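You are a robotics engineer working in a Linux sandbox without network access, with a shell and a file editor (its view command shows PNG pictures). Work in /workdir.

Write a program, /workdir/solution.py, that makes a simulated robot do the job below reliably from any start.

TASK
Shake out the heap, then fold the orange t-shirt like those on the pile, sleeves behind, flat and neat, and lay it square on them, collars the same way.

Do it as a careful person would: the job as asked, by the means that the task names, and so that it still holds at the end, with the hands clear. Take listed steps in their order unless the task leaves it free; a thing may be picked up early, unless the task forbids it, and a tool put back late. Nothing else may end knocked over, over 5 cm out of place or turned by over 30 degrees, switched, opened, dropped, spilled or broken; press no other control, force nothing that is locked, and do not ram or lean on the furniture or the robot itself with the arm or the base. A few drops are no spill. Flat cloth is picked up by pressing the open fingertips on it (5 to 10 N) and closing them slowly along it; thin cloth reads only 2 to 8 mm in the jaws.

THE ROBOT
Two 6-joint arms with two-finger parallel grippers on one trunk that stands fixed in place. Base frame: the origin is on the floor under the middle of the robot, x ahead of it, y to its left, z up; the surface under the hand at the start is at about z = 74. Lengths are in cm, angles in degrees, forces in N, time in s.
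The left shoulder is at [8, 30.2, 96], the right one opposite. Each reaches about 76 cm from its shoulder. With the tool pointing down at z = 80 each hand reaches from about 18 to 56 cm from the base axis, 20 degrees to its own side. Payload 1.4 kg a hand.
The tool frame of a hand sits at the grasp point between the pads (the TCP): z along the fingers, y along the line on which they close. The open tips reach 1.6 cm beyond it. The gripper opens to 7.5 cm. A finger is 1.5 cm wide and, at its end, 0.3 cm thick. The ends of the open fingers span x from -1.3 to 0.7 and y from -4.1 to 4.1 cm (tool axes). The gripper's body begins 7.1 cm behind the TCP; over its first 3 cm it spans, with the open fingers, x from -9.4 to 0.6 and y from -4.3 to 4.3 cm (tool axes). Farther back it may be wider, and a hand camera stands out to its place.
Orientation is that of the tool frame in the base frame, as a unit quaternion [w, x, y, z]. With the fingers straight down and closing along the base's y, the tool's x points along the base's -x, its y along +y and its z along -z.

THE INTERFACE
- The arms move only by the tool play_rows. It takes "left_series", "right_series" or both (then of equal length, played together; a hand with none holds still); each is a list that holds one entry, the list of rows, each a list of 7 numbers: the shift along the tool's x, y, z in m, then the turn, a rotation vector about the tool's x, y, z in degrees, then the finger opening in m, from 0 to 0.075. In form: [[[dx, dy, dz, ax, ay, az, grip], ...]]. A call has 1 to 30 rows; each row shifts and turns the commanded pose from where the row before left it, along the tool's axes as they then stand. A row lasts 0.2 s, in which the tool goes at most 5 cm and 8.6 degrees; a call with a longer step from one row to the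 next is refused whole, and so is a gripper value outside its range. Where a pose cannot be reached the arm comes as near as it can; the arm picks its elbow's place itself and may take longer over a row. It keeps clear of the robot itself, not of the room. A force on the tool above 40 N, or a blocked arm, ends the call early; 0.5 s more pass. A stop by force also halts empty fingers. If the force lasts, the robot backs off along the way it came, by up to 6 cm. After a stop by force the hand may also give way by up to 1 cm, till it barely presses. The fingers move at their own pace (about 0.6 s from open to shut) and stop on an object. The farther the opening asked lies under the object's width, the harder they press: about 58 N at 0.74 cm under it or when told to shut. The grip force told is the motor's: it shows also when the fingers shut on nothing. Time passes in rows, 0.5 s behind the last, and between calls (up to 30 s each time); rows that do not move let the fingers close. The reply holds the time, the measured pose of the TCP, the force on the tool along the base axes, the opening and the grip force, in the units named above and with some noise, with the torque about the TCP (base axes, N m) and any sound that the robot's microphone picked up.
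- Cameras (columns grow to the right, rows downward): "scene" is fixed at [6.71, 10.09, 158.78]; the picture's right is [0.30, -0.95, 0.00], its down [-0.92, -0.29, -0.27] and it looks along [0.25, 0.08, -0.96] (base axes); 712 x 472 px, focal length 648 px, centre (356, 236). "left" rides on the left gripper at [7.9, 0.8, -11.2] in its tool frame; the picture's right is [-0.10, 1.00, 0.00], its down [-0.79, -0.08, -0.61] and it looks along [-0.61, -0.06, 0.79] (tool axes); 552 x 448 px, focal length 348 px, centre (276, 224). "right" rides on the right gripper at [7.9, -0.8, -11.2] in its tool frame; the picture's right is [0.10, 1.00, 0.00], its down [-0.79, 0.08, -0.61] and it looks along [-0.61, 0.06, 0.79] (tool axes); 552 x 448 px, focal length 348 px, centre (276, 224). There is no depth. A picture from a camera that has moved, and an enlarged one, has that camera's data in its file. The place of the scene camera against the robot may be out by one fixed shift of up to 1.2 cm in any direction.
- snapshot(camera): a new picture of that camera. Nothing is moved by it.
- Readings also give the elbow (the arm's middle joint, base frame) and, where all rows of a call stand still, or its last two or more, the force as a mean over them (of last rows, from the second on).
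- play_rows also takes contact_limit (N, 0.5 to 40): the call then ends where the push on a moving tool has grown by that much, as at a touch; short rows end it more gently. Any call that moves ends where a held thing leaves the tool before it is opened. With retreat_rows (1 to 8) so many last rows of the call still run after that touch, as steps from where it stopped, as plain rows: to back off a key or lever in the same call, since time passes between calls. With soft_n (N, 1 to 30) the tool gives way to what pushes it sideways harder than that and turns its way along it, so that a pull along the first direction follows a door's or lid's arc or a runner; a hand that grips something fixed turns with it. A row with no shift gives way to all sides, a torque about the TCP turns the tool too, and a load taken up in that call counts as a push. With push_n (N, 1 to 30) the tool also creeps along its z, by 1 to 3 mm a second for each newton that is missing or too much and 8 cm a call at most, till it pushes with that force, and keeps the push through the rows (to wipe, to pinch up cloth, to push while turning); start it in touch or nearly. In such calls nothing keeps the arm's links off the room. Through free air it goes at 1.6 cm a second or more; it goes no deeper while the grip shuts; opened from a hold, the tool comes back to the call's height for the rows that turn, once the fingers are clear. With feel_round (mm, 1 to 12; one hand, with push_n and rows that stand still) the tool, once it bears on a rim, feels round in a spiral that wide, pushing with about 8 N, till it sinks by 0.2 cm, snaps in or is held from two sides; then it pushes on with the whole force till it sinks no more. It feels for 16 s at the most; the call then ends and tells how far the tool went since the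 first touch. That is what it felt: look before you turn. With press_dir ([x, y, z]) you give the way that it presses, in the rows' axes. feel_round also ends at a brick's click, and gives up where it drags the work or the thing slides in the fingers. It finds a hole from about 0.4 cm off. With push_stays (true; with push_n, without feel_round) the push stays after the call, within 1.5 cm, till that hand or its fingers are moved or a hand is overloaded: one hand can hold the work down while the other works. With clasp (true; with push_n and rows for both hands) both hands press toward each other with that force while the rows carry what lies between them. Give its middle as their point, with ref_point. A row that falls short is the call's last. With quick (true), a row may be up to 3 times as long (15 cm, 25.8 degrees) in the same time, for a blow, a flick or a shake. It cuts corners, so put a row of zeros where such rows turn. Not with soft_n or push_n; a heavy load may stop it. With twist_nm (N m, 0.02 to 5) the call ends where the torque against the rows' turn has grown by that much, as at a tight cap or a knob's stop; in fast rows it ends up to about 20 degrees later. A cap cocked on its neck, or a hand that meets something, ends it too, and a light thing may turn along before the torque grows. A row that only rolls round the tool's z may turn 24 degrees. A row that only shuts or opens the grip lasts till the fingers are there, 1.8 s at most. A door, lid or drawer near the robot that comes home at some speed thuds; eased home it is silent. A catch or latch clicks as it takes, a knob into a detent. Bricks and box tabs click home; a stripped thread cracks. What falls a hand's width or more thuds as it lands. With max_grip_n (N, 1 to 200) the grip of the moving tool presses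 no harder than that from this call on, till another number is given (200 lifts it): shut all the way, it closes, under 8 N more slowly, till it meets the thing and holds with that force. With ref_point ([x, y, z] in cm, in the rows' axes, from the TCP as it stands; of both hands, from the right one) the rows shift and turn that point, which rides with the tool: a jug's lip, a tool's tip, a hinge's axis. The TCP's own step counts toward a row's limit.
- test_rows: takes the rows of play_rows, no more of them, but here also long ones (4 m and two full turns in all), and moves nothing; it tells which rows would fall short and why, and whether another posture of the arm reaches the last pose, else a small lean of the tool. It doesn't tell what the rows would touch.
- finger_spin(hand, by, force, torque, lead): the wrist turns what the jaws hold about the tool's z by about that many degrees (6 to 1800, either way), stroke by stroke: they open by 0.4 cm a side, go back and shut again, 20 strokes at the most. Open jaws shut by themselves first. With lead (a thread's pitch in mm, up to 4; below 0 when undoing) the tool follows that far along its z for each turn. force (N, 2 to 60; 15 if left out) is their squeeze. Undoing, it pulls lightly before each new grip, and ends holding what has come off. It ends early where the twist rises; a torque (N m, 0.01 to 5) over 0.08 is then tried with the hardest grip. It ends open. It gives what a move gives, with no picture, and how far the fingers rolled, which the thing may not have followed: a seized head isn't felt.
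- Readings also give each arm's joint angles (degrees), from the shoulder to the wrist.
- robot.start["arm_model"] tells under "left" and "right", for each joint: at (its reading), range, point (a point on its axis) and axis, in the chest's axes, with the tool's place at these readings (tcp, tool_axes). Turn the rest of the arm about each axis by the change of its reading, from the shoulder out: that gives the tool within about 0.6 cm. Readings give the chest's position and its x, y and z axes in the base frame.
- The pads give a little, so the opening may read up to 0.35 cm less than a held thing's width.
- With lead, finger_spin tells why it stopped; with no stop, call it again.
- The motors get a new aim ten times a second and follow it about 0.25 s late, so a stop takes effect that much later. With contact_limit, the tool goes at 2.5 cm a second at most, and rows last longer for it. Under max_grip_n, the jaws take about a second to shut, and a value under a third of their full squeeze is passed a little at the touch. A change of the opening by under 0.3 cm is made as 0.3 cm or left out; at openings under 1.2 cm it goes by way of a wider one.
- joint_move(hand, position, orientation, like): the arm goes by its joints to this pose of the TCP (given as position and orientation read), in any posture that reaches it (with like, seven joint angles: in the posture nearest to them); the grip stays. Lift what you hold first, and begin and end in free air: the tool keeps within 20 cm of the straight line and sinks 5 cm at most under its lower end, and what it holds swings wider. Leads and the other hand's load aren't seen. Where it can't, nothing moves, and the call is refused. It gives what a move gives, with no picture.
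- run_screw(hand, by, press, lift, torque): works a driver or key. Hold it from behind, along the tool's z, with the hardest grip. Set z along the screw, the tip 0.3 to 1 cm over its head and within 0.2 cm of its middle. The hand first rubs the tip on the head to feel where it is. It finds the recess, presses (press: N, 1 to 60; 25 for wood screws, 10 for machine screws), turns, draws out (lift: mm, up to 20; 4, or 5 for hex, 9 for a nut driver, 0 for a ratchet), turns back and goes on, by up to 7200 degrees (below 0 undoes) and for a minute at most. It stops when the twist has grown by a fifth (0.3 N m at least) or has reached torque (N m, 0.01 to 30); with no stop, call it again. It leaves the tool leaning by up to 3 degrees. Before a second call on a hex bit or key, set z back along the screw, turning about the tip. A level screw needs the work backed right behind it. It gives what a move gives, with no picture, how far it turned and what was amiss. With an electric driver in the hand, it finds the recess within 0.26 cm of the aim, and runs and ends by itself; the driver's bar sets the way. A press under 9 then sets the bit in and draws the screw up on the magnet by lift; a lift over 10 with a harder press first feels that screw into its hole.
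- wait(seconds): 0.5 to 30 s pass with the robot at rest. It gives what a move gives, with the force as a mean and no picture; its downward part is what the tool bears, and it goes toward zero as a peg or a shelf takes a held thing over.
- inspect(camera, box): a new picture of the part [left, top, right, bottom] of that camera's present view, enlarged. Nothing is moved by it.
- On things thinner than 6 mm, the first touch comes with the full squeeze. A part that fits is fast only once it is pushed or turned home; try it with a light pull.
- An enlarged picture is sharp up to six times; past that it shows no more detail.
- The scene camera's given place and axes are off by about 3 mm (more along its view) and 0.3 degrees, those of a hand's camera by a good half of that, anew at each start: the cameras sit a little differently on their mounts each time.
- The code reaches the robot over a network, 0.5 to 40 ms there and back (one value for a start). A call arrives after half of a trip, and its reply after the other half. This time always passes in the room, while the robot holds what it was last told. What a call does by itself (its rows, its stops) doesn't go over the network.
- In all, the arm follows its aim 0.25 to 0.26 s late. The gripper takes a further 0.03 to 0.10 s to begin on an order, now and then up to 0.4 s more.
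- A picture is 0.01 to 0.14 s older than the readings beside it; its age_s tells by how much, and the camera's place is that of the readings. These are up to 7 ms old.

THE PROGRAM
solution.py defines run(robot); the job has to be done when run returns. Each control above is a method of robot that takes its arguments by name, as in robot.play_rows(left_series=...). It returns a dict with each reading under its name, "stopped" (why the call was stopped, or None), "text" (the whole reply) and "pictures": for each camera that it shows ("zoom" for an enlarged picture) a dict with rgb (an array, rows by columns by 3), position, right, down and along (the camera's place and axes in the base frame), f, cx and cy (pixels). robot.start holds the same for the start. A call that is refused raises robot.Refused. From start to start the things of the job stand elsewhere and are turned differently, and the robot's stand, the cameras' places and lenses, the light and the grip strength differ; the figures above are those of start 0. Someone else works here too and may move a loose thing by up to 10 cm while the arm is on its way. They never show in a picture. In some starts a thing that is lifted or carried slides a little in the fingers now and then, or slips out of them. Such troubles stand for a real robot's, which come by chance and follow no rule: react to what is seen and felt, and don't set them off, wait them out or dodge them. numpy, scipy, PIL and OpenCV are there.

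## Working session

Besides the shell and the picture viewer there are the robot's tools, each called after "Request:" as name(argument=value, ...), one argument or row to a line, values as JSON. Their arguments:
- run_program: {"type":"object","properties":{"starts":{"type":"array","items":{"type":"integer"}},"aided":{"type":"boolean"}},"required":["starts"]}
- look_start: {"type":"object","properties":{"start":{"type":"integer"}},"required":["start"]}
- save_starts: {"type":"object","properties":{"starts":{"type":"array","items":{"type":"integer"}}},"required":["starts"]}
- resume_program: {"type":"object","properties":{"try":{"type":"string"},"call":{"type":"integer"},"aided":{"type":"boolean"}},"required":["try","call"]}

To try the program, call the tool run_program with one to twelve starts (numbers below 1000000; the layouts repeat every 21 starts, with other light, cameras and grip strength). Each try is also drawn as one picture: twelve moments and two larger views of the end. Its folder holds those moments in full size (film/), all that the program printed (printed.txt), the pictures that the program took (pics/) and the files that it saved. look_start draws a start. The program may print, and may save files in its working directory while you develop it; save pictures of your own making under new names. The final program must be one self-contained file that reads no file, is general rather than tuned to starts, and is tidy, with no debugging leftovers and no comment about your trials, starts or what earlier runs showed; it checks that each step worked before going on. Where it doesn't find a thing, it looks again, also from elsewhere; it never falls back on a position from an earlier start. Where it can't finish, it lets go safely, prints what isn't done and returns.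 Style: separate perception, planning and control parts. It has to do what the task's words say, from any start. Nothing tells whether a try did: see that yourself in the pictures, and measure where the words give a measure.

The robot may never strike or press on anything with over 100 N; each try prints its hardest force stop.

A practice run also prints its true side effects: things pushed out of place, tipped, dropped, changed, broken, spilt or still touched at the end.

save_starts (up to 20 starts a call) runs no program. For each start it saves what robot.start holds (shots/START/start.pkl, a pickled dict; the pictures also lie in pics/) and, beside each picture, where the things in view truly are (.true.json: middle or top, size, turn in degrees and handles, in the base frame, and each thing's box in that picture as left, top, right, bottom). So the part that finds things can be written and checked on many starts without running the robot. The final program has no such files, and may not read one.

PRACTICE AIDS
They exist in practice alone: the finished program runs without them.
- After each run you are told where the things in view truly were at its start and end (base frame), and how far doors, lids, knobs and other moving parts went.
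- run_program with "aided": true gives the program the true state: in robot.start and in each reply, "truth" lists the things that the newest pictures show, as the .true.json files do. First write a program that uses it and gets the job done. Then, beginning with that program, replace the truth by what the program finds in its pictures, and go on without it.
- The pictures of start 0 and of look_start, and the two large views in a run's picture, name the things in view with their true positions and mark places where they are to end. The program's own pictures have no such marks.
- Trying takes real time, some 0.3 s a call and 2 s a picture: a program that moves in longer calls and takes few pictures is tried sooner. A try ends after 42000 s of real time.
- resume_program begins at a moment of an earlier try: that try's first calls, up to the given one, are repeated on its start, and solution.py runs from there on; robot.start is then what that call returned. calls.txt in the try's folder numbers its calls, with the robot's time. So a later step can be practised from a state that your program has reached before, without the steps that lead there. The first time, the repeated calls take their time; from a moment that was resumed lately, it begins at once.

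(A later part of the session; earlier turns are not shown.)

```bash
cd /workdir; cat src/e_control.py src/b_kinematics.py
```

```text
# ------------------------------------------------------------------ control


class Arms:
    """Drives both hands and keeps track of what they were last told."""

    def __init__(self, robot):
        self.robot, self.state = robot, robot.start
        self.command = {side: (*self.pose(side), OPEN) for side in SIDES}
        self.adrift = set()  # hands whose commanded pose is known only roughly, as a move ended early

    def pose(self, side):
        w, x, y, z = self.state[side + "_orientation"]
        return vec(*self.state[side + "_position"]), Rotation.from_quat([x, y, z, w]).as_matrix()

    def gap(self, side):
        return self.state[side + "_finger_gap"]

    def holds(self, side):
        return self.command[side][2] == 0 and self.gap(side) > 0.07

    def holders(self):
        return [side for side in SIDES if self.holds(side)]

    def path(self, side):
        return Path(side, *self.command[side])

    def play(self, poses, **options):
        """Play one row for each (point, frame, grip); a call that ends early is a Trouble."""
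        for first in range(0, len(next(iter(poses.values()))), 30):
            series, before = {}, dict(self.command)
            for side, steps in poses.items():
                rows = []
                for point, frame, grip in steps[first:first + 30]:
                    origin, axes, _ = self.command[side]
                    spin = Rotation.from_matrix(axes.T @ frame).as_rotvec(degrees=True)
                    rows.append([*map(float, axes.T @ (point - origin) / 100), *map(float, spin), round(float(grip), 4)])
                    self.command[side] = (point, frame, grip)
                series[side + "_series"] = [rows]
            note("check", self, poses, first)
            try:
                self.state = self.robot.play_rows(**series, **options)
            except self.robot.Refused as refusal:
                self.command = before
                raise Trouble(f"a move was refused: {refusal}")
            note("moved", self, poses)
            if self.state["stopped"] or "out of reach" in self.state["text"]:
                for side in poses:
                    self.command[side] = (*self.pose(side), min(OPEN, self.gap(side) / 100) * (self.gap(side) > 1.5))
                    self.adrift.add(side)
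                raise Trouble(f"a move ended early: {self.state['stopped'] or 'out of reach'}")

    def follow(self, paths, speed=4.6):
        """Play paths together at this many cm a row."""
        if speed > 5:
            self.play(sample_paths(list(paths), speed, 2 * speed), quick=True)
        else:
            self.play(sample_paths(list(paths), speed, 8))

    def travel(self, goals, grip=None, low=None):
        """Swing free hands to their poses, one after the other if they would meet; then straight down to low."""
        plans = []
        for late in (None, *goals):
            paths = {}
            for side in SIDES:
                path = paths[side] = self.path(side)
                path.rise(TABLE + 3).rise(min(85, goals[side][0][2]) if side in goals else 0, fit=True)
                for its_turn in (side != late, side == late):
                    path.swing(*goals[side], grip) if its_turn and side in goals else path.stay(0)
            gap = clearance(*[(paths[side].points, paths[side].frames) for side in SIDES])[2 * len(Path.PARTS):].min()
            plans.append((gap, paths))
            if gap > 2.5:
                break
        paths = max(plans, key=lambda plan: plan[0])[1]
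        if low is not None:
            for side in goals:
                paths[side].stay(0.7).line(*low[side], rows=2, fit=False)
        self.follow([paths[side] for side in goals], speed=8)

    def anchor(self, side):
        """Tell a hand in free air its pose anew, if that has become uncertain."""
        if side in self.adrift:
            point, frame, _ = self.command[side]
            x, y, z, w = Rotation.from_matrix(frame).as_quat().tolist()
            try:
                self.state = self.robot.joint_move(hand=side, position=point.tolist(), orientation=[w, x, y, z],
                                                   like=list(self.state[side + "_joint angles"]))
            except self.robot.Refused:
                return
            note("anchored", side, self.pose(side)[0] - point, angle_between(self.pose(side)[1], frame))
            self.adrift.remove(side)

    def hover(self, poses):
        """Bring the open fingers just over the poses at which they will pinch."""
        self.travel({side: (point + 8 * UP, frame) for side, (point, frame) in poses.items()}, 0.045,
                    {side: (point + 2 * UP, frame) for side, (point, frame) in poses.items()})

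    def press_and_close(self, poses):
        """Press the open fingertips on the cloth and shut them along it."""
        paths = []
        for side, (point, frame) in poses.items():
            point = point - at_height(0.4 * towards(heading_of(side, point)), 0)
            path = self.path(side).line(point + 1.8 * UP, frame, rows=1, fit=False).line(point, frame, rows=2, fit=False)
            paths.append(path.line(*braced(side, point, frame, -PRESS * UP), rows=3, fit=False).stay(1).stay(3, 0))
        self.follow(paths)

    def let_go(self, sides=SIDES):
        """Open the fingers a little, then lift them off the cloth."""
        paths = []
        for side in sides:
            path = self.path(side).stay(2, max(0.03, self.command[side][2]))
            back = np.clip(radius_of(side, path.end) - 60, 0, 5) * towards(heading_of(side, path.end))
            paths.append(path.line(path.end + at_height(-back, np.clip(110 - path.end[2], 0, 7))))
        if paths:
            self.follow(paths)

    def span(self):
        """How far apart the hands' fingertips are."""
        left, right = (self.pose(side)[0] + TIP * self.command[side][1][:, 2] for side in SIDES)
        return norm(left - right)

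    def ridge(self, heading):
        """The ridge that the hands hold now, if it faces this way."""
        return Ridge(self.span() / 2, tuple(wrap(yaw_of(self.command[side][1]) - heading) for side in SIDES))

    def carry(self, ways, speed=4.6, rest=0):
        """Take what the hands hold through these poses, then rest some rows."""
        paths = []
        for side, poses in ways.items():
            path = self.path(side).rise(TABLE + 3)
            for pose in poses:
                path.line(*pose)
            paths.append(path.stay(rest))
        self.follow(paths, speed)

    def whip(self, ways):
        """Throw what the hands hold through these poses, one quick row for each."""
        rows = {side: [] for side in ways}
        for side, poses in ways.items():
            _, frame, grip = self.command[side]
            for point, wanted in poses:
                spin = Rotation.from_matrix(frame.T @ wanted).as_rotvec(degrees=True)
                frame = frame @ Rotation.from_rotvec(spin * min(1, 20 / max(norm(spin), 1e-6)), degrees=True).as_matrix()
                rows[side].append((point, frame, grip))
        self.play(rows, quick=True)

    def tauten(self, ridge, place, height):
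        """Draw the hands apart till the cloth holds them back; gives the ridge at its own length."""
        while ridge.half < 41 and 2 * ridge.half - self.span() < 2.4:
            ridge = ridge.wider(3.6)
            self.carry(ridge.way(place, [(0, height)]), speed=1.8)
        note("taut", 2 * ridge.half, self.span())
        return ridge.wider(-1.3 * (2 * ridge.half - self.span()))

    def _feel_table(self, point, frame):
        """Touch down with the right hand's shut fingertips; gives how far below their reading they really are."""
        point = point + (TABLE - in_tool(point, frame, SHUT_TIP)[:, 2].min()) * UP
        self.travel({RIGHT: (point + 13 * UP, frame)}, 0.0, {RIGHT: (point + 4 * UP, frame)})
        self.follow([self.path(RIGHT).line(*braced(RIGHT, point, frame, -1.5 * UP), rows=6, fit=False).stay(1)])
        sag = in_tool(*self.pose(RIGHT), SHUT_TIP)[:, 2].min() - TABLE
        note("sag", sag)
        return np.clip(sag, -0.3, 0.2)

    def push_pile(self, pile, push):
        """Push the pile by its board with the right hand, keeping the fingertips just off the table."""
        poses = push_poses(pile, push)
        point, frame, inward = poses[0]
        sag = self._feel_table(point - 4 * inward, frame)
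        ways = [(point - 2.5 * inward, frame)] + [(point + inward * min(step, 1), frame)
                                                  for step, (point, frame, inward) in enumerate(poses)]
        raised = 0.0
        for point, frame in ways:
            self.follow([self.path(RIGHT).line(point + (sag + raised) * UP, frame, rows=2, fit=False)], speed=1.8)
            note("step", raised, {RIGHT: self.pose(RIGHT)[0] - point - sag * UP})
            raised += 0.7 * np.clip(point[2] + sag - self.pose(RIGHT)[0][2], -1, 1)
        path, inward = self.path(RIGHT), poses[-1][2]
        self.follow([path.line(path.end - 3.5 * inward + 0.8 * UP, rows=2, fit=False).line(path.end - inward + 12 * UP)])


class Eyes:
    """Takes pictures, and remembers how each camera renders the table."""

    def __init__(self, robot, arms):
        self.robot, self.arms, self.wood_colours = robot, arms, {}
        self.wood_colours[LEFT] = View(robot.start["pictures"][LEFT], (*arms.pose(LEFT), arms.gap(LEFT))).wood_colour

    def _view(self, camera, picture):
        hand = (*self.arms.pose(camera), self.arms.gap(camera)) if camera in SIDES else None
        view = View(picture, hand, self.wood_colours.get(camera))
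        self.wood_colours[camera] = view.wood_colour
        note("view", camera, picture, view)
        return view

    def glance(self, camera):
        return self._view(camera, self.robot.snapshot(camera=camera)["pictures"][camera])

    def look(self, camera):
        """A view from a camera, and a closer, darker one where part of the table is burnt out."""
        views = [self.glance(camera)]
        box = views[0].burnt_box()
        if box:
            views.append(self._view(camera, self.robot.inspect(camera=camera, box=box)["pictures"]["zoom"]))
        return views

    def look_at(self, side, spots, wanted):
        """Views of some spots, above all the wanted ones, from a pose of the hand that is made for them."""
        self.arms.travel({side: viewpoint(side, spots, wanted, self.arms.command[OTHER[side]])}, 0.0)
        return self.look(side)

    def look_down(self, side, point):
        """Views from just above a point, where the slant of the hand's camera matters least."""
        self.arms.travel({side: (point + 8 * UP, leaning(side, point + 8 * UP))}, OPEN)
        return self.look(side)
# ------------------------------------------------------------------ kinematics

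TIP = 1.6
JOINT_RANGE = np.array([[-148, 173], [-88, 118], [2, 175], [-88, 88], [2, 178], [-118, 118]], float)
JOINT_GIVE = vec(0.72, 0.75, 0.7, 2.8, 4.5, 5.0)  # degrees per N m
JOINT_DRAG = vec(0.2, 1.0, 0.8, 0.7, 0.5, 0.5)  # degrees lost to friction
UPPER_ARM, FOREARM, WRIST_LINK = 26.4, np.hypot(24.5, 6.0), 7.4
FOREARM_BEND = np.degrees(np.arctan2(6.0, 24.5))
WRIST_TO_TCP = vec(4.4, 0.0, 16.63)
LEVEL_TOOL = np.array([[0, 0, 1], [0, 1, 0], [-1, 0, 0]], float)
# Balls (x, y, z, radius in the tool frame) that stand for the hand against fixed things and against the other arm.
HAND_HULL = np.array([[7.9, 0, -11.2, 3.2], [0, 3.8, 1, 1], [0, -3.8, 1, 1], [-1, 3.8, -7, 1.8], [-1, -3.8, -7, 1.8],
                      [-8, 3.5, -8, 1.8], [-8, -3.5, -8, 1.8], [-4.4, 0, -14, 3.8]])
HAND_BALLS = np.array([[9, 0, -12.5, 1], [0, 5, -0.8, 1], [0, -5, -0.8, 1], [-0.5, 5, -7.6, 1], [-0.5, -5, -7.6, 1],
                       [-9.7, 3.9, -6.1, 1.1], [-9.7, -3.9, -6.1, 1.1], [-4.4, 0, -11, 2], [-4.4, 0, -16, 3.4],
                       [3, 0, -11, 0.5]])
ARM_RADII = np.concatenate([HAND_BALLS[:, 3], [3.5, 6.2, 5, 4, 3.5, 5.1, 5, 5, 5, 5]])


def tool_frame(yaw, pitch, roll=0.0):
    """Tool axes as columns; a pitch of 90 points the fingers straight down."""
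    return turn(2, yaw) @ turn(1, pitch) @ LEVEL_TOOL @ turn(2, roll)


def yaw_of(frame):
    return bearing(frame[..., :2, 1]) - 90


def shoulder(side):
    return vec(6.0, 30.0 * SIGN[side], 96.0)


def heading_of(side, point):
    return bearing(np.asarray(point)[..., :2] - shoulder(side)[:2])


def radius_of(side, point):
    return norm(np.asarray(point)[..., :2] - shoulder(side)[:2])


def in_tool(point, frame, offsets):
    return point[..., None, :] + offsets @ np.swapaxes(frame, -1, -2)


def arm_chain(side, q):
    """Shoulder, elbow, wrist, hand and TCP positions and the tool frame for joint angles q."""
    s = -SIGN[side]
    yaw = turn(2, s * q[..., 0])
    root = shoulder(side) + yaw @ vec(2, 0, 0)
    elbow = root + yaw @ turn(1, q[..., 1]) @ vec(0, 0, UPPER_ARM)
    wrist = elbow + yaw @ turn(1, q[..., 1] + q[..., 2] - 90) @ vec(24.5, 0, 6)
    link = yaw @ turn(1, q[..., 1] + q[..., 2] + q[..., 3] - 90)
    hand = wrist + link @ vec(WRIST_LINK, 0, 0)
    frame = link @ turn(2, -s * (q[..., 4] - 90)) @ turn(0, s * q[..., 5]) @ LEVEL_TOOL
    return np.stack([root, elbow, wrist, hand, hand + frame @ WRIST_TO_TCP], -2), frame


def solve_arm(side, point, frame):
    """Joint angles for a tool pose, and how much farther the arm could stretch."""
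    s = -SIGN[side]
    hand = point - frame @ WRIST_TO_TCP - shoulder(side)
    yaw = bearing(hand)
    m = turn(2, -yaw) @ frame @ LEVEL_TOOL.T
    pitch = np.degrees(np.arctan2(-m[..., 2, 0], m[..., 0, 0]))
    swing = np.degrees(np.arcsin(np.clip(m[..., 1, 0], -1, 1)))
    m = turn(2, -swing) @ turn(1, -pitch) @ m
    roll = np.degrees(np.arctan2(m[..., 2, 1], m[..., 1, 1]))
    out = norm(hand[..., :2]) - 2 - WRIST_LINK * np.cos(np.radians(pitch))
    high = hand[..., 2] + WRIST_LINK * np.sin(np.radians(pitch))
    span = np.maximum(np.hypot(out, high), 1e-6)

    def corner(a, b, opposite):
        return np.degrees(np.arccos(np.clip((a ** 2 + b ** 2 - opposite ** 2) / (2 * a * b), -1, 1)))

    q2 = np.degrees(np.arctan2(out, high)) - corner(UPPER_ARM, span, FOREARM)
    q3 = 180 - corner(UPPER_ARM, FOREARM, span) + FOREARM_BEND
    q = np.stack([s * yaw, q2, q3, wrap(pitch - (q2 + q3 - 90)), 90 - s * swing, s * roll], -1)
    return q, UPPER_ARM + FOREARM - span


def plate_gap(point, frame):
    """Gap between the hand and the plate that carries the arms."""
    beyond = np.abs(in_tool(point, frame, HAND_HULL[:, :3]) - vec(0, 0, 80.5)) - vec(16.5, 45, 2.5)
    return (norm(np.maximum(beyond, 0)) + np.minimum(beyond.max(-1), 0) - HAND_HULL[:, 3]).min(-1)


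def margins(side, point, frame):
    """Room left at each joint limit and to the robot's own body and the table; negative where there is none."""
    q, slack = solve_arm(side, point, frame)
    hull, radius = in_tool(point, frame, HAND_HULL[:, :3]), HAND_HULL[:, 3]
    off = hull - shoulder(side)
    off[..., 2] = np.maximum(off[..., 2] - 2, 0)
    post = norm(off) - radius - 6.5
    chain, _ = arm_chain(side, q)
    root, bone = chain[..., :1, :], chain[..., 1:2, :] - chain[..., :1, :]
    along = np.clip(((hull - root) * bone).sum(-1, keepdims=True) / UPPER_ARM ** 2, 0, 1)
    upper = norm(hull - root - along * bone) - radius - 4.5
    table = (hull[..., 2] - radius - TABLE)[..., [0, 3, 4, 5, 6, 7]] + vec(0.8, 0, 0, 0, 0, 0)
    gaps = np.stack([slack - 0.2, plate_gap(point, frame), post.min(-1), upper.min(-1), table.min(-1) + 0.2], -1) - 0.5
    return np.concatenate([np.minimum(q - JOINT_RANGE[:, 0], JOINT_RANGE[:, 1] - q) - 4, 3 * gaps], -1)


def reachable(side, point, frame):
    return margins(side, point, frame).min(-1) > -0.5


def fit_frames(side, points, frames):
    """Turn each frame as little as it takes to make its point reachable."""
    nudges = np.stack([turn(axis, 1.0) for axis in range(3)])
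    for _ in range(30):
        now = margins(side, points, frames)
        short = np.maximum(-now, 0)
        if short.max() < 0.2:
            break
        slope = margins(side, points[:, None], nudges @ frames[:, None]) - now[:, None]
        slope = np.clip(slope, -4, 4) * (short > 0)[:, None]
        step = np.linalg.solve(slope @ np.swapaxes(slope, 1, 2) + 0.01 * np.eye(3), slope @ short[..., None])[..., 0]
        step *= np.minimum(1, 8 / np.maximum(norm(step), 1e-9))[:, None]
        frames = Rotation.from_rotvec(step, degrees=True).as_matrix() @ frames
    return frames


def fit_frame(side, point, frame):
    return fit_frames(side, np.asarray(point, float)[None], frame[None])[0]


def arm_balls(side, point, frame):
    q, _ = solve_arm(side, point, frame)
    chain, _ = arm_chain(side, q)
    root, elbow, wrist = (chain[..., k:k + 1, :] for k in range(3))
    link = turn(2, -SIGN[side] * q[..., 0]) @ turn(1, q[..., 1] + q[..., 2] + q[..., 3] - 90)
    part = np.linspace(0, 1, 5)[:, None]
    return np.concatenate([in_tool(point, frame, HAND_BALLS[:, :3]), wrist + (link @ vec(7.9, 0, 6.7))[..., None, :],
                           elbow + part * (wrist - elbow), root + part[:4] * (elbow - root)], -2)


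def clearance(left, right):
    """Gap between the two arms, each given as (TCP, frame)."""
    a, b = arm_balls(LEFT, *left), arm_balls(RIGHT, *right)
    return (norm(a[..., :, None, :] - b[..., None, :, :]) - ARM_RADII[:, None] - ARM_RADII).min((-1, -2))


def braced(side, point, frame, push):
    """The pose to command so that the soft arm rests at (point, frame) while its tool pushes with that force."""
    q, _ = solve_arm(side, point, frame)
    moved = arm_chain(side, q[..., None, :] + 0.01 * np.eye(6))[0][..., -1, :] - arm_chain(side, q)[0][..., -1:, :]
    torque = moved @ push / np.radians(1.0)
    chain, frame = arm_chain(side, q + JOINT_GIVE * torque + JOINT_DRAG * np.tanh(torque / 0.2))
    return chain[..., -1, :], frame
```

```bash
cd /workdir; cat dev/t_all.py; cat dev/hooks.py; cat tmp/laymap.py; cat tmp/pushsim.py; cat build.py; cat dev/dry.sh
```

```text
_le = Job.lay_error
def _lay_error(self):
    e = _le(self); tr(self, self.pile, tag='laid'); return e
Job.lay_error = _lay_error
_cp = Job.check_packet
def _check(self):
    self.park(); tr(self, None, tag='free'); _cp(self)
Job.check_packet = _check
_fa = Job.fold_across
def _fold_across(self, *a):
    _D['limit'] += 150; _fa(self, *a)
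Job.fold_across = _fold_across
def go(robot):
    job = make_job(robot); _D['limit'] = 290
    if ticket(100) % 2: SIDE_LINE[RIGHT] = 26.0
    log('side line', SIDE_LINE)
    job.fold(); tr(job, None, tag='end')
# ---- development only
import time as _time, pickle as _pickle, sys as _sys, os as _os, glob as _glob, traceback as _tb
np.set_printoptions(suppress=True, precision=1, linewidth=250)
_D = {'t': _time.time(), 'calls': 0, 'job': None, 'ck': [], 'views': [], 'truth': None}
def log(*a):
    with open('log.txt', 'a') as f: print(*a, file=f)
def _who():
    f = _sys._getframe(2); names = []
    while f and f.f_code.co_name not in ('run', 'go'):
        if f.f_code.co_name not in ('play', 'follow', '<listcomp>', '<genexpr>', '_view', 'glance'): names.append(f.f_code.co_name)
        f = f.f_back
    return '<'.join(names[:3])
def _truth(r):
    out = ''
    for t in r.get('truth') or []:
        if t['name'] == 'orange t-shirt' and _os.environ.get('NOT'): pass
        elif t['name'] == 'orange t-shirt': out += f" T {t['own_corners']} neck {t['neck']} open {t['lies_open']} top {t['top_z']}"
        elif t['name'].startswith(('folded', 'shirt board')): out += f" P{t['centre'][2]:.0f} {t['centre'][:2]} {t['yaw'] + 90}"
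    return out
class TimeUp(BaseException): pass
class Spy:
    def __init__(s, robot): s.r = robot; s.start = robot.start; s.Refused = robot.Refused
    def __getattr__(s, name):
        def call(**kw):
            if _D.get('last', {}).get('clock', 0) > _D.get('limit', 1e9): raise TimeUp()
            _D['calls'] += 1; r = getattr(s.r, name)(**kw); _D['last'] = r
            return r
        return call
def _state(job):
    return {'command': dict(job.arms.command), 'woods': dict(job.eyes.wood_colours),
            'job': {k: (('Place', v.origin, v.heading) if isinstance(v, Place) else v) for k, v in job.__dict__.items() if k not in ('arms', 'eyes')}}
def note(kind, *a):
    if kind == 'check':
        b, poses, first = a; n = len(next(iter(poses.values()))[first:first + 30])
        for side, steps in poses.items():
            P = np.array([s[0] for s in steps[first:first + n]]); m = margins(side, P, np.array([s[1] for s in steps[first:first + n]])); m[P[:, 2] < 77.5, -1] = 0
            if m.min() < -3.5: k = m.min(1).argmin(); log('WARN reach', _who(), side, P[k], m[k].argmin(), round(m.min(), 1))
        cl = min(clearance(*[(poses[s][k] if s in poses else b.command[s])[:2] for s in SIDES]) for k in range(first, first + n))
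        if cl < 2: log('WARN clearance', _who(), round(cl, 1))
    elif kind == 'moved':
        b, poses = a; r = b.state; out = f"#{_D['calls']} [{_who()}] {_time.time() - _D['t']:.0f}s t={r['clock']}"; _D['t'] = _time.time()
        for s in poses:
            p, R = b.pose(s); out += f" | {s[0]} {p} e{p - b.command[s][0]} {angle_between(R, b.command[s][1]):.0f}d F{np.round(r[s + '_wrist_force']).astype(int)} g{b.gap(s)}"
        for l in r['text'].split('\n'):
            if l and not (l.startswith(('left_', 'right_', 'chest', 'clock')) or 'joints allow' in l): out += '\n    ! ' + l
        log(out)
        if _D['job']:
            _D['ck'].append((r['clock'], list(r['left_position']) + list(r['right_position']), _state(_D['job']))); _pickle.dump(_D['ck'], open('ck.pkl', 'wb'))
    elif kind == 'outline': pass
    elif kind == 'hover':
        F = _D['job'].arms.command[a[0]][1]; log('   hover', a[0][0], a[1].spot, f'c{a[1].closing:.0f} yaw {yaw_of(F):.0f} lean {np.degrees(np.arccos(min(1, -F[2, 2]))):.0f} shift', a[2])
        _D['views'][-1]['pinch'] = (tuple(a[1]), a[2]); _pickle.dump(_D['views'], open('views.pkl', 'wb'))
    elif kind == 'step':
        log('   step', round(a[0], 1), *[f"{s[0]} {e}" for s, e in a[1].items()], _truth(_D['job'].arms.robot.snapshot(camera='right')) if 0 else '')
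    elif kind == 'view':
        cam, pic, v = a; r = _D['last']
        _D['views'].append({'call': _D['calls'], 'camera': cam, 'zoom': 'zoom' in r['pictures'], 'who': _who(), 'hand': v.hand, 'wood': v.wood_colour, 'truth': r.get('truth'),
                            'poses': {s: _D['job'].arms.pose(s) for s in SIDES}, 'state': _state(_D['job'])})
        _pickle.dump(_D['views'], open('views.pkl', 'wb')); t = _truth(r)
        log(f"#{_D['calls']} see {cam}{'(zoom)' if 'zoom' in r['pictures'] else ''}{t if t != _D['truth'] else ''}"); _D['truth'] = t or _D['truth']
    else:
        log('  ', kind, *[(f'({x.origin[0]:.1f},{x.origin[1]:.1f},{x.heading:.1f})' if isinstance(x, Place) else round(float(x), 2) if isinstance(x, (float, np.floating)) else x) for x in a])
def make_job(robot, resume=None):
    if resume and LEFT not in robot.start['pictures']: robot.start['pictures'][LEFT] = robot.snapshot(camera=LEFT)['pictures'][LEFT]
    job = _D['job'] = Job(Spy(robot))
    if resume:
        r = robot.start; key = np.array(list(r['left_position']) + list(r['right_position']))
        ck = [c for f in _glob.glob(f'/workdir/runs/{resume}/ck.pkl') for c in _pickle.load(open(f, 'rb'))]
        c = min(ck, key=lambda c: abs(c[0] - r['clock']) + norm(key - c[1])); log('restore', c[0], r['clock'], norm(key - c[1]))
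        job.arms.command = c[2]['command']; job.eyes.wood_colours = c[2]['woods']
        job.__dict__.update({k: (Place(*v[1:]) if isinstance(v, tuple) and v[:1] == ('Place',) else v) for k, v in c[2]['job'].items()})
    return job
_run = run
def run(robot):
    try: go(robot)
    except Trouble as e: log('TROUBLE', e)
    except TimeUp: log('TIME UP')
    except Exception: log('CRASH', _tb.format_exc())

def ticket(n):
    for k in range(n):
        try: _os.close(_os.open(f'/workdir/tmp/tk/{k}', _os.O_CREAT | _os.O_EXCL)); return k
        except FileExistsError: pass
    return 0

def tr(job, place, cams=('scene',), tag=''):
    job.eyes.glance(cams[0]); T = _D['last'].get('truth') or []; t = [x for x in T if x['name'] == 'orange t-shirt']
    P = [x for x in T if x['name'].startswith('folded') and x['centre'][2] > 77]
    if place is None: place = Place(vec(*P[0]['centre'][:2]), P[0]['yaw'] + 90) if P else job.pile
    for t in t: log('   LOCAL', tag, 'own', [np.round(place.local(vec(*c)), 1).tolist() for c in t['own_corners'] + [t['neck']]], 'box', [np.round(place.local(vec(*c)), 1).tolist() for c in t['corners']], t['lies_open'], t['top_z'])
import sys; sys.path.insert(0,'/workdir/dev')
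from off import *
from multiprocessing import Pool
def test(a):
    x,y,h=a; pile=Place(vec(x,y),h); aim=pile.moved(15.2-18.6); ridge=Ridge(14.8,(-105.,-70.)); place=aim.moved(angle=90)
    W=ridge.way(place,[(-3,128)]+SIDE_LAY); out=[]
    gap=min(clearance(W[LEFT][k],W[RIGHT][k]) for k in range(6))
    m=min(margins(s,*W[s][k]).min() for s in SIDES for k in range(6))
    lean=[np.degrees(np.arccos(-W[s][-1][1][2,2])) for s in SIDES]
    tw=[wrap(yaw_of(W[s][-1][1])-place.heading-t) for s,t in zip(SIDES,ridge.twists)]
    return gap,m,*lean,*tw,lay_strain(pile.origin,pile.heading)
if __name__=='__main__':
    H=(-50,-40,-30,-20,-10); X=(44,48,52,56); Y=(-18,-21,-24,-27,-30,-33)
    R=np.array(Pool(2).map(test,[(x,y,h) for h in H for x in X for y in Y])).reshape(len(H),len(X),len(Y),-1)
    print('gap/margin/leanL,leanR/strain for y',Y)
    for i,h in enumerate(H):
        for j,x in enumerate(X): print(h,x,' | '.join('%4.1f %3.0f %2.0f,%2.0f s%2.0f'%(*r[:4],min(r[-1],99)) for r in R[i,j]))
import sys; sys.path.insert(0,'/workdir/dev')
from off import *
from multiprocessing import Pool
L={0:(47,-39.5,-17),1:(46,-34,11),2:(50,-36,-5),3:(50,-30,17),4:(47.5,-36,-14),5:(46,-32,13),6:(51,-35,-8),7:(41,-32,2),8:(43,-33,5),9:(49,-35,-19),10:(59,-26,20),11:(44,-33.5,-8),13:(43,-32,11),14:(43,-34,9),15:(49,-33,-9),16:(50,-31,20),17:(44,-36,-4),18:(40,-37,13),19:(46,-32,24),20:(48,-35,-10)}
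top=BENCH.moved(-2)
def one(k):
    rng=np.random.default_rng(k+int(sys.argv[1])); home=P=Place(vec(*L[k][:2]),L[k][2]-1.8); out=f'{k:2d} {L[k]}'
    for both,mis in ((True,lambda o,h:lay_strain(o,h,top)),(False,lambda o,h:(norm(o-home.origin)/1.3)**2+(wrap(h-home.heading)/7)**2)):
        for n in range(5):
            p=plan_push(P,mis,both)
            if p is None: break
            out+=' [%.0f,%.0f %.0f]'%(p[0],p[1],p[4]); o,h=after_push(P.origin,P.heading,p); P=Place(o+rng.normal(0,.035*p[4],2),h+rng.normal(0,.08*p[4]))
        out+=f' -> {P.origin} {P.heading:.0f} m{mis(*P):.1f} '+(f'rL{radius_of(LEFT,P.spot(-17,-14.3)):.0f} c{top.local(P.spot(-19,15.5))} |' if both else f'd{norm(P.origin-home.origin):.1f} dh{P.heading-home.heading:.0f}')
    return out
if __name__=='__main__': print('\n'.join(Pool(2).map(one,L)))
"""python3 build.py [dev TAIL | final] -> solution.py ; always writes dev/sol.py (with dev notes) for offline use"""
import glob,sys,re
src='\n\n'.join(open(f).read() for f in sorted(glob.glob('/workdir/src/*.py')))
open('/workdir/dev/sol.py','w').write(src+'\n\ndef note(*a): pass\n')
if sys.argv[1:2]==['final']:
    out='\n'.join(l for l in src.split('\n') if not l.strip().startswith('note('))
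    assert 'note(' not in out; compile(out,'s','exec'); open('/workdir/solution.py','w').write(out)
elif sys.argv[1:2]==['dev']:
    open('/workdir/solution.py','w').write(src+'\n\n'+open('/workdir/dev/hooks.py').read()+''.join('\n\n'+open(f).read() for f in sys.argv[2:]))
#!/bin/bash
mkdir -p /workdir/tmp/dry; cd /workdir/tmp/dry; rm -f log.txt; python3 /workdir/dev/mock.py "$@" 2>&1 | tail -8; grep -A12 CRASH log.txt; grep -E "WARN|TROUBLE" log.txt | head -12; grep ' t=' log.txt | tail -1 | cut -c1-60
```

```bash
cd /workdir; cat src/c_perception.py src/c_shirt.py
```

```text
# ------------------------------------------------------------------ perception

CELL = 0.25
GRID = np.stack(np.meshgrid(np.arange(0, 105, CELL), np.arange(-100, 70, CELL), indexing="ij"), -1)
WORK_AREA = np.stack(np.mgrid[27:80, -55:48], -1).astype(float)
USUAL_WOOD = vec(0.26, 0.42)
ORANGE_WEIGHTS = [(30.0, 58.5, -3.0), (-15.0, 24.0, 39.5), (-0.7, -9.1, 0.6)]  # at dark, middling and bright green values
FINGER_OUTLINE = np.array([[0.9, -0.2, 2.1], [0.9, 0.7, 2.1], [-1.4, -0.2, 2.1], [-1.4, 0.7, 2.1],
                           [0.9, -0.2, -7.5], [0.9, 3.0, -7.5], [0.9, 2.9, -4.0], [-3.0, 2.9, -4.0]])
PALM_OUTLINE = np.array([[x, y, z] for x in (-6.0, 1.2) for y in (-5.3, 5.3) for z in (-6.9, -10.0)])


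def blur(image, sigma):
    return cv2.GaussianBlur(image.astype(np.float32), (0, 0), sigma)


def ramp(value, low, high):
    return np.clip((value - low) / (high - low), 0, 1)


def disc(radius):
    size = 2 * int(round(radius / CELL)) + 1
    return cv2.getStructuringElement(cv2.MORPH_ELLIPSE, (size, size))


def glare(rays):
    """How much a ray's slant toward the light behind the table may wash colours out (0 to 1)."""
    return ramp(rays[..., 0] / np.maximum(-rays[..., 2], 1e-6), 0.3, 0.75)


class View:
    """One picture with its camera, and for each pixel how much it looks like cloth, wood or neither."""

    def __init__(self, picture, hand=None, wood_colour=None):
        self.origin = vec(*picture["position"])
        self.axes = np.array([picture["right"], picture["down"], picture["along"]], float)
        self.focal, self.centre = picture["f"], vec(picture["cx"], picture["cy"]) - 0.5
        self.hand = hand
        self.rgb = blur(np.asarray(picture["rgb"]), 0.9)
        self.free = np.ones(self.rgb.shape[:2], np.float32)
        if hand is not None:
            self._hide_gripper(*hand)
        red, green, blue = np.moveaxis(np.log(self.rgb + 14), -1, 0)
        self.shade, self.tint = green, np.stack([red - green, green - blue], -1)
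        self.wood_colour = self._find_wood_colour() if wood_colour is None else wood_colour
        self._classify(USUAL_WOOD if self.wood_colour is None else self.wood_colour)

    def _hide_gripper(self, point, frame, gap):
        fingers = [(FINGER_OUTLINE + vec(0, gap / 2, 0)) * vec(1, sign, 1) for sign in (1, -1)]
        for outline in fingers + [PALM_OUTLINE]:
            pixels = np.clip(self.project(in_tool(point, frame, outline)), -2e4, 2e4)
            cv2.fillConvexPoly(self.free, cv2.convexHull(pixels.astype(np.int32)), 0)

    def _find_wood_colour(self):
        """The table's tint under this camera's cast: the least red of the warm colours in the work area."""
        points = at_height(WORK_AREA, TABLE)
        rgb, tint = self.sample(self.rgb, points), self.sample(self.tint, points)
        tint = tint[(self.sample(self.free, points) > 0.9) & (self.steepness(points) > 0.6) & (rgb[..., 0] < 235)
                    & (rgb[..., 1] > 50) & (tint[..., 0] > 0.11) & (tint[..., 1] > 0.22)]
        if len(tint) < 200:
            return None
        return np.median(tint[tint[:, 0] < np.percentile(tint[:, 0], 20) + 0.1], 0)

    def _classify(self, wood_colour):
        """In the shade cloth is redder than wood; in bright light, where the red burns out, it is the yellower of the two."""
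        red, green = self.rgb[..., 0], self.rgb[..., 1]
        reddish, yellowish = np.moveaxis(self.tint - wood_colour.astype(np.float32), -1, 0)
        self.burnt = ramp(red, 225, 248)
        warm = ramp(np.minimum(reddish + 0.3 * self.burnt + 0.14, yellowish + 0.24), -0.03, 0.03)
        legible = self.free * ramp(red, 25, 45) * ramp(green, 240, 195)
        by_red, by_yellow, bias = (np.float32(np.interp(green, (40, 140, 200), weights)) for weights in ORANGE_WEIGHTS)
        orange = by_red * reddish + by_yellow * yellowish + bias + 8 * float((wood_colour - USUAL_WOOD).sum())
        bright = ramp(green, 135, 175)
        usual = np.median(np.append(orange[(orange > 2) & (legible * warm > 0.5) & (bright < 0.5)], np.full(2000, 5)))
        orange = ramp(orange - (1 - bright) * np.clip(0.5 * usual - 3, -0.6, 2) - (1 + 6 * bright) * self._grain(legible * warm), -1.5, 1.5)
        self.cloth, self.wood, self.grey = legible * warm * orange, legible * warm * (1 - orange), legible * (1 - warm)

    def _grain(self, warm):
        """For each pixel whether stripes run along the table's length round it: above 0 on wood, below 0 on smooth cloth."""
        points, cell = at_height(GRID[::2, ::2], TABLE), 2 * CELL
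        weight = (self.sample(warm, points) > 0.3) * (self.steepness(points) > 0.45)
        blue = self.sample(np.log(blur(self.rgb[..., 2], 1.0) + 14), points)

        def mean(values, radius):
            return blur(values * weight, radius / cell) / (blur(weight, radius / cell) + 1e-4)

        across, along = np.square(np.gradient(mean(blue, 0.5) - mean(blue, 1.3)))
        grain = np.maximum(mean((across - along) / np.maximum(across + along, 0.012 ** 2) - 0.35, 2.5), -0.35)
        corners = np.float32([[0, 0], [1, 0], [1, 1], [0, 1]]) * 40 + (160, 120)
        local = (points[corners[:, 1].astype(int), corners[:, 0].astype(int)] - self.origin) @ self.axes.T
        mapping = cv2.getPerspectiveTransform(np.float32(corners), np.float32(self.centre + self.focal * local[:, :2] / local[:, 2:]))
        return cv2.warpPerspective(np.float32(grain), mapping, self.free.shape[::-1])

    def burnt_box(self):
        """The part of the picture in which the work area is overexposed, if there is much of it."""
        points = at_height(WORK_AREA, TABLE)
        burnt = (self.sample(self.free * (self.rgb[..., 1] > 190) * self.burnt, points) > 0.5) & (self.steepness(points) > 0.65)
        if burnt.sum() < 250:
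            return None
        low, high = np.percentile(self.project(points[burnt]), [1, 99], axis=0)
        size = vec(*self.free.shape[::-1])
        half = np.maximum((high - low) / 2 + 10, size / 6)
        return [int(edge) for edge in np.clip([(low + high) / 2 - half, (low + high) / 2 + half], 0, size).ravel()]

    def moved(self, spin, shift):
        """This hand's view, had the hand been turned about its TCP and shifted that much."""
        view, spin = copy(self), Rotation.from_rotvec(spin, degrees=True).as_matrix()
        view.axes, view.origin = self.axes @ spin.T, self.hand[0] + at_height(shift, 0) + spin @ (self.origin - self.hand[0])
        return view

    def project(self, points):
        local = (points - self.origin) @ self.axes.T
        return self.centre + self.focal * local[..., :2] / np.maximum(local[..., 2:], 0.1)

    def sample(self, image, points):
        """The image's values at a 2-D array of points; 0 outside the picture."""
        pixels = self.project(points).astype(np.float32)
        return cv2.remap(image.astype(np.float32, copy=False), pixels, None, cv2.INTER_LINEAR)

    def through(self, points, height):
        """Where the rays to these points cross another height."""
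        rays = points - self.origin
        return self.origin + rays * ((height - self.origin[2]) / rays[..., 2:])

    def steepness(self, points):
        return -unit(points - self.origin)[..., 2]

    def evidence(self, points):
        """Cloth, wood and grey at a 2-D array of points, each weighted by how far this view can be trusted there."""
        trust = ramp(self.steepness(points), 0.5, 0.75) * (1.0 if self.hand is None else 0.4)
        pale = trust * (1 - 0.8 * glare(points - self.origin))
        return np.array([trust * self.sample(self.cloth, points), pale * self.sample(self.wood, points),
                         pale * self.sample(self.grey, points)])

    def off_pile(self, points, pile, size, low, high):
        """How far the rays to these points pass by a block on the pile's place."""
        return np.min([pile.outside(self.through(points, height), size) for height in np.linspace(low, high, 3)], 0)


def hand_error(view, references, centre, reach):
    """The turn and the shift of a hand that make its view of the cloth's edges round a spot agree with other views."""
    cell = 0.3 + reach / 100
    steps = np.arange(-reach, reach, cell)
    points = at_height(centre + np.stack(np.meshgrid(steps, steps, indexing="ij"), -1), TABLE + 0.4)
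    cloth, wood, _ = sum(reference.evidence(points) for reference in references)
    target, known = (cloth - wood) / (cloth + wood + 0.01), ramp(cloth + wood, 0.1, 0.3) * ramp(view.steepness(points), 0.4, 0.55)
    colours = np.dstack([view.cloth, view.wood])

    def misfit(p, softness):
        cloth, wood = np.moveaxis(view.moved(p[:3], p[3:]).sample(colours, points), -1, 0)
        return np.append(blur(known * (cloth - wood - target * (cloth + wood)), softness / cell)[::2, ::2], p * (0.5, 0.5, 0.5, 1.1, 1.1))

    def slopes(p, softness):
        return np.stack([misfit(p + step, softness) - misfit(p - step, softness) for step in 0.15 * np.eye(5)], 1) / 0.3

    p = np.zeros(5)
    for softness in (1.8, 0.7):
        for _ in range(4):
            errors, slope = misfit(p, softness), slopes(p, softness)
            weights = np.append(1 / np.hypot(1, errors[:-5] / 0.4), np.ones(5))
            p = p - np.linalg.solve(slope.T * weights @ slope, slope.T * weights @ errors)
    return p[:3], p[3:]


def pile_misfit(samples, pile, softness):
    """How badly a pile at this place explains the sampled colours."""
    total = 0.0
    for view, points, cloth, wood, grey in samples:
        shirts = ramp(view.off_pile(points, pile, FOLDED_SIZE + 0.2, BOARD_TOP + 0.7, PILE_TOP - 0.6), softness, -softness)
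        rim = ramp(view.off_pile(points, pile, BOARD_SIZE, TABLE, BOARD_TOP), softness, -softness) * (1 - shirts)
        total += shirts @ (wood - cloth) + rim @ (wood - 0.5 * grey)
    return total


def cloth_vote(views, points):
    """From 1 where the views agree on cloth to -1 where they agree on wood; 0 where neither is seen."""
    cloth, wood, _ = sum(view.evidence(points) for view in views)
    return (cloth - wood) / (cloth + wood + 0.05)


def unseen(views, spots):
    """Which of these spots on the table show neither cloth nor wood."""
    return sum(view.evidence(at_height(spots, TABLE + 1)[None])[:2, 0].sum(0) for view in views) < 0.15


def pile_candidates(views):
    """The best rough place for a rectangle of the pile's size, and the best one that lies across it."""
    points = at_height(GRID[::4, ::4], PILE_TOP - 1)
    score = cloth_vote(views, points).astype(np.float32)
    offsets = np.stack(np.mgrid[-30:31, -30:31], -1)
    found = []
    for heading in range(-90, 90, 6):
        gap = Place(vec(0, 0), heading).outside(offsets, FOLDED_SIZE)
        match = cv2.filter2D(score, -1, (gap < -0.5) - 0.4 * ((gap > 1) & (gap < 5)), borderType=cv2.BORDER_CONSTANT)
        found.append((match.max(), Place(points.reshape(-1, 3)[match.argmax(), :2], heading)))
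    best = max(found, key=lambda item: item[0])[1]
    across = [item for item in found if abs(wrap(2 * (item[1].heading - best.heading))) > 130]
    return [best, max(across, key=lambda item: item[0])[1]]


def fit_pile(views, pile):
    """Refine the pile's place."""
    for reach, softness, stride in ((8, 2.0, 4), (4.5, 0.5, 2)):
        points = at_height(GRID[::stride, ::stride], PILE_TOP - 2)
        points = points[np.abs(pile.outside(points, FOLDED_SIZE + 2)) < reach][None]
        samples = []
        for view in views:
            colours = view.evidence(points)[:, 0]
            seen = colours.sum(0) > 0.02
            samples.append((view, points[0, seen], *colours[:, seen]))
        simplex = softness * np.vstack([np.zeros(3), np.diag([1.0, 1.0, 3.0])])
        fit = minimize(lambda p: pile_misfit(samples, pile.moved(*p), softness) + 0.02 * p @ p, np.zeros(3),
                       method="Nelder-Mead", options={"initial_simplex": simplex, "xatol": 0.05, "fatol": 0.5})
        pile = pile.moved(*fit.x)
    return pile


def overhang(views, pile):
    """The area of cloth that shows beside the pile."""
    points = at_height(GRID[::2, ::2], TABLE + 1)
    points = points[pile.outside(points, FOLDED_SIZE) < 12][None]
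    cloth, wood, _ = sum(view.evidence(points) * (view.off_pile(points, pile, FOLDED_SIZE, TABLE, PILE_TOP + 3) > 2.5) for view in views)
    return (cloth > 2 * wood + 0.15).sum() * (2 * CELL) ** 2


def lettering(views, pile):
    """How much the tint varies where the pile's print would be."""
    points = at_height([[pile.spot(u, v) for v in np.arange(-7, 7, 0.3)] for u in np.arange(-11, -4, 0.3)], PILE_TOP)
    spreads, weights = [], []
    for view in views:
        seen = view.sample(view.cloth + view.wood, points) > 0.5
        spreads.append(np.abs(np.diff(view.sample(view.tint[..., 0], points)[::3], axis=0))[seen[:-3:3] & seen[3::3]].sum())
        weights.append(seen.sum() / 3)
    return sum(spreads) / (sum(weights) + 1)


def find_pile(views, guess=None):
    """The pile's place, heading toward its collars, and how much of its rim was seen to fit (0 to 1)."""
    points = GRID[::2, ::2]
    fits = []
    for start in [guess] if guess else pile_candidates(views):
        pile = fit_pile(views, start)
        rim = at_height(points[np.abs(pile.outside(points, FOLDED_SIZE) + 2.5) < 1], PILE_TOP)
        round_it = at_height(points[np.abs(pile.outside(points, BOARD_SIZE) - 3) < 1], TABLE)
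        fits.append(((cloth_vote(views, rim[None]) > 0).mean() * (cloth_vote(views, round_it[None]) < -0.2).mean() ** 0.5, pile))
    quality, pile = max(fits, key=lambda fit: fit[0])
    if guess is None:
        note("lettering", 100 * lettering(views, pile), 100 * lettering(views, pile.moved(angle=180)))
        pile = pile.moved(angle=180 * (lettering(views, pile.moved(angle=180)) > 1.5 * lettering(views, pile)))
    return Place(pile.origin, wrap(pile.heading)), quality
HALO = 0.3  # how far an outline lies outside the cloth's true edge


def near_edge(views):
    """How far ahead the table begins in front of the robot."""
    points = at_height(np.stack(np.mgrid[8:32:0.5, -8:44:2], -1), TABLE)
    cloth, wood, grey = sum(view.evidence(points) for view in views)
    return np.median(points[np.cumsum(cloth + wood - grey, 0).argmin(0), 0, 0])


def find_dot(views, near, height):
    """The middle of the pale disc that is printed on the shirt's chest, from the first view that shows it near this spot."""
    offsets = np.stack(np.mgrid[-32:33, -32:33], -1) * 0.5
    points, radius = at_height(near + offsets, height), norm(offsets[22:-22, 22:-22])
    core, ring = (np.float32(part / part.sum()) for part in (radius < 2.4, (radius > 3.5) & (radius < 4.8)))
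    for view in views:
        blue, cloth, free = (view.sample(image, points) for image in (np.log(view.rgb[..., 2] + 14), view.cloth, view.free))
        inside, round_it = (cv2.filter2D(blue * free, -1, part) / (cv2.filter2D(free, -1, part) + 1e-3) for part in (core, ring))
        score = ((inside - round_it) * (cv2.filter2D(cloth, -1, ring) > 0.4) * (cv2.filter2D(free, -1, core) > 0.6)
                 * (view.steepness(points) > 0.45) * (norm(offsets) < 11))
        note("dot", score.max(), points.reshape(-1, 3)[score.argmax()])
        if score.max() > 0.55 and cv2.filter2D(free, -1, ring).flat[score.argmax()] > 0.75:
            return points[score > 0.85 * score.max()].mean(0)[:2]
    return None


def knit_heading(view, near, height):
    """The way in which the knit's ribs, and so the shirt's length, run round a place; None if they don't show."""
    offsets = np.stack(np.mgrid[-60:61, -60:61], -1) * 0.2
    points = at_height(near.origin + offsets, height)
    weight = (cv2.erode(view.sample(view.cloth, points), np.ones((5, 5))) > 0.6) * ramp(norm(offsets), 12, 6)
    shade = view.sample(view.shade, points)
    spectrum = np.abs(np.fft.fft2(np.clip(shade - blur(shade, 4), -0.04, 0.04) * weight, (1024, 1024)))
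    headings = near.heading + np.arange(-25, 25.1, 0.5)
    waves = towards(headings + 90)[..., None] / np.arange(1.1, 1.45, 0.02) * 0.2 * 1024
    strength = spectrum[tuple(waves.round().astype(int))].max(1)
    note("knit", headings[strength.argmax()], strength.max() / (np.median(strength) + 1e-9))
    return headings[strength.argmax()] if strength.max() > 4 * np.median(strength) else None


def straight_line(along, across):
    """Offset and slant of the line that most of these points follow, and how far they stray from it."""
    fit = least_squares(lambda p: across - p[0] - p[1] * along, (np.median(across), 0.0), loss="cauchy", f_scale=0.5)
    return fit.x[0], np.degrees(np.arctan(fit.x[1])), np.percentile(np.abs(fit.fun), 85)


class Outline:
    """The patch that the loose shirt covers, seen from above at some height."""

    def __init__(self, views, pile, height=TABLE + 0.6):
        points, self.views = at_height(GRID, height), views
        cloth, wood, grey = sum(view.evidence(points) * (view.off_pile(points, pile, FOLDED_SIZE + 2.5, BOARD_TOP, PILE_TOP) > 0)
                                for view in views)
        mask = np.uint8((cloth + wood > 0.15) & (blur(cloth - wood - 0.3 * grey, 0.3 / CELL) > 0))
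        mask = cv2.morphologyEx(cv2.morphologyEx(mask, cv2.MORPH_OPEN, disc(0.75)), cv2.MORPH_CLOSE, disc(0.75))
        labels, count = ndimage.label(mask)
        sizes = np.bincount(labels[(GRID[..., 0] > 16) & (GRID[..., 0] < 75)], minlength=count + 1)[1:]
        if not count or sizes.max() * CELL ** 2 < 40:
            raise Trouble("the shirt is not in sight")
        mask = ndimage.binary_fill_holes(labels == sizes.argmax() + 1)
        rim = tuple(max(cv2.findContours(np.uint8(mask), cv2.RETR_EXTERNAL, cv2.CHAIN_APPROX_NONE)[0], key=len)[:, 0].T[::-1])
        self.spots, self.rim = GRID[mask], GRID[rim]
        self.by_table = cv2.dilate(np.uint8((wood > 0.15) & ~mask), disc(1.5))[rim] > 0

    def inward(self, spot, radius=6.0):
        """The direction in which the cloth lies from a spot on its rim."""
        return unit(self.spots[norm(self.spots - spot) < radius].mean(0) - spot)

    def tip(self, direction, near=None):
        """The point of the cloth that juts out farthest in a direction; with near, within a hand's breadth of that."""
        rim = self.rim if near is None else self.rim[norm(self.rim - near) < 7]
        if not len(rim):
            raise Trouble("a corner of the shirt is not where it was put")
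        reach = rim @ direction
        front = rim[reach > reach.max() - 0.4]
        return front[norm(front - np.median(front, 0)).argmin()]

    def hem(self):
        """The two ends, left one first, of a straight edge of the hem's length that faces the robot, or None."""
        front = self.rim[self.rim[:, 0] < self.rim[:, 0].min() + 24]
        best, least = None, 0.75
        for slant in range(-30, 31, 5):
            place = Place(vec(0, 0), slant)
            u, v = place.local(front).T
            near = u < u.min() + 9
            left, right = (front[near][(SIGN[side] * 0.8 * v - u)[near].argmax()] for side in SIDES)
            place, width = Place((left + right) / 2, bearing(left - right) - 90), norm(left - right)
            u, v = place.local(self.spots).T
            edge = np.array([u[np.abs(v - part * width) < 1].min(initial=9) for part in np.linspace(-0.45, 0.45, 15)])
            body = np.mean([np.ptp(v[np.abs(u - depth) < 0.5]) if (np.abs(u - depth) < 0.5).any() else 0 for depth in (5, 10)])
            misfit = max(abs(width - 44) / 7, np.abs(edge).max() / 4.5, abs(body - width) / 8, abs(place.heading) / 25)
            if misfit < least:
                best, least = (left, right), misfit
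        note("hem", best, least)
        return best

    def ends(self, place, lines):
        """Where the cloth begins and ends along a place's axis, on lines at these distances to its left."""
        u, v = place.local(self.spots).T
        strips = [u[np.abs(v - line) < 0.5] for line in lines]
        if not all(len(strip) for strip in strips):
            raise Trouble("the shirt does not lie where it was put")
        return np.array([(strip.min() + HALO, strip.max() - HALO) for strip in strips]).T

    def sides(self, place, lines):
        """The cloth's right and left edges on lines across a place's axis."""
        return self.ends(place.moved(angle=90), -np.asarray(lines))

    def body(self, place):
        """For a shirt spread out from this place: its frame at the middle of the hem, and its width if it lies flat."""
        lines = np.arange(5.0, 33)
        for _ in range(2):
            right, left = self.sides(place, lines)
            offset, slant, _ = straight_line(lines, (left + right) / 2)
            place = place.moved(0, offset, slant)
        hem = self.ends(place, np.linspace(-18, 18, 13))[0]
        right, left = self.sides(place, lines)
        width = np.median((left - right)[-9:])
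        note("body", place, width, np.percentile(left - right, 15), np.round(hem, 1), np.round(right[::3], 1), np.round(left[::3], 1))
        flat = -2.6 < width - HEM_WIDTH < 2 and np.percentile(left - right, 15) > HEM_WIDTH - 5 and np.ptp(np.sort(hem)[2:-2]) < 4.5
        return place.moved(np.median(hem), np.median((left + right)[-9:]) / 2), width if flat else None

    def top_half(self, place):
        """For a shirt folded across: its frame, from the fold toward the collar, its length, and its right and left edges."""
        lines = np.linspace(-18, 18, 19)
        offset, slant, stray = straight_line(lines, self.ends(place, lines)[0])
        place = place.moved(offset, 0, -slant)
        right, left = np.median(self.sides(place, np.arange(2.0, 6)), 1)
        far = self.ends(place, lines)[1]
        note("top", place, stray, right, left, np.round(far, 1))
        return place, far[3:-3].max(), right, left
```

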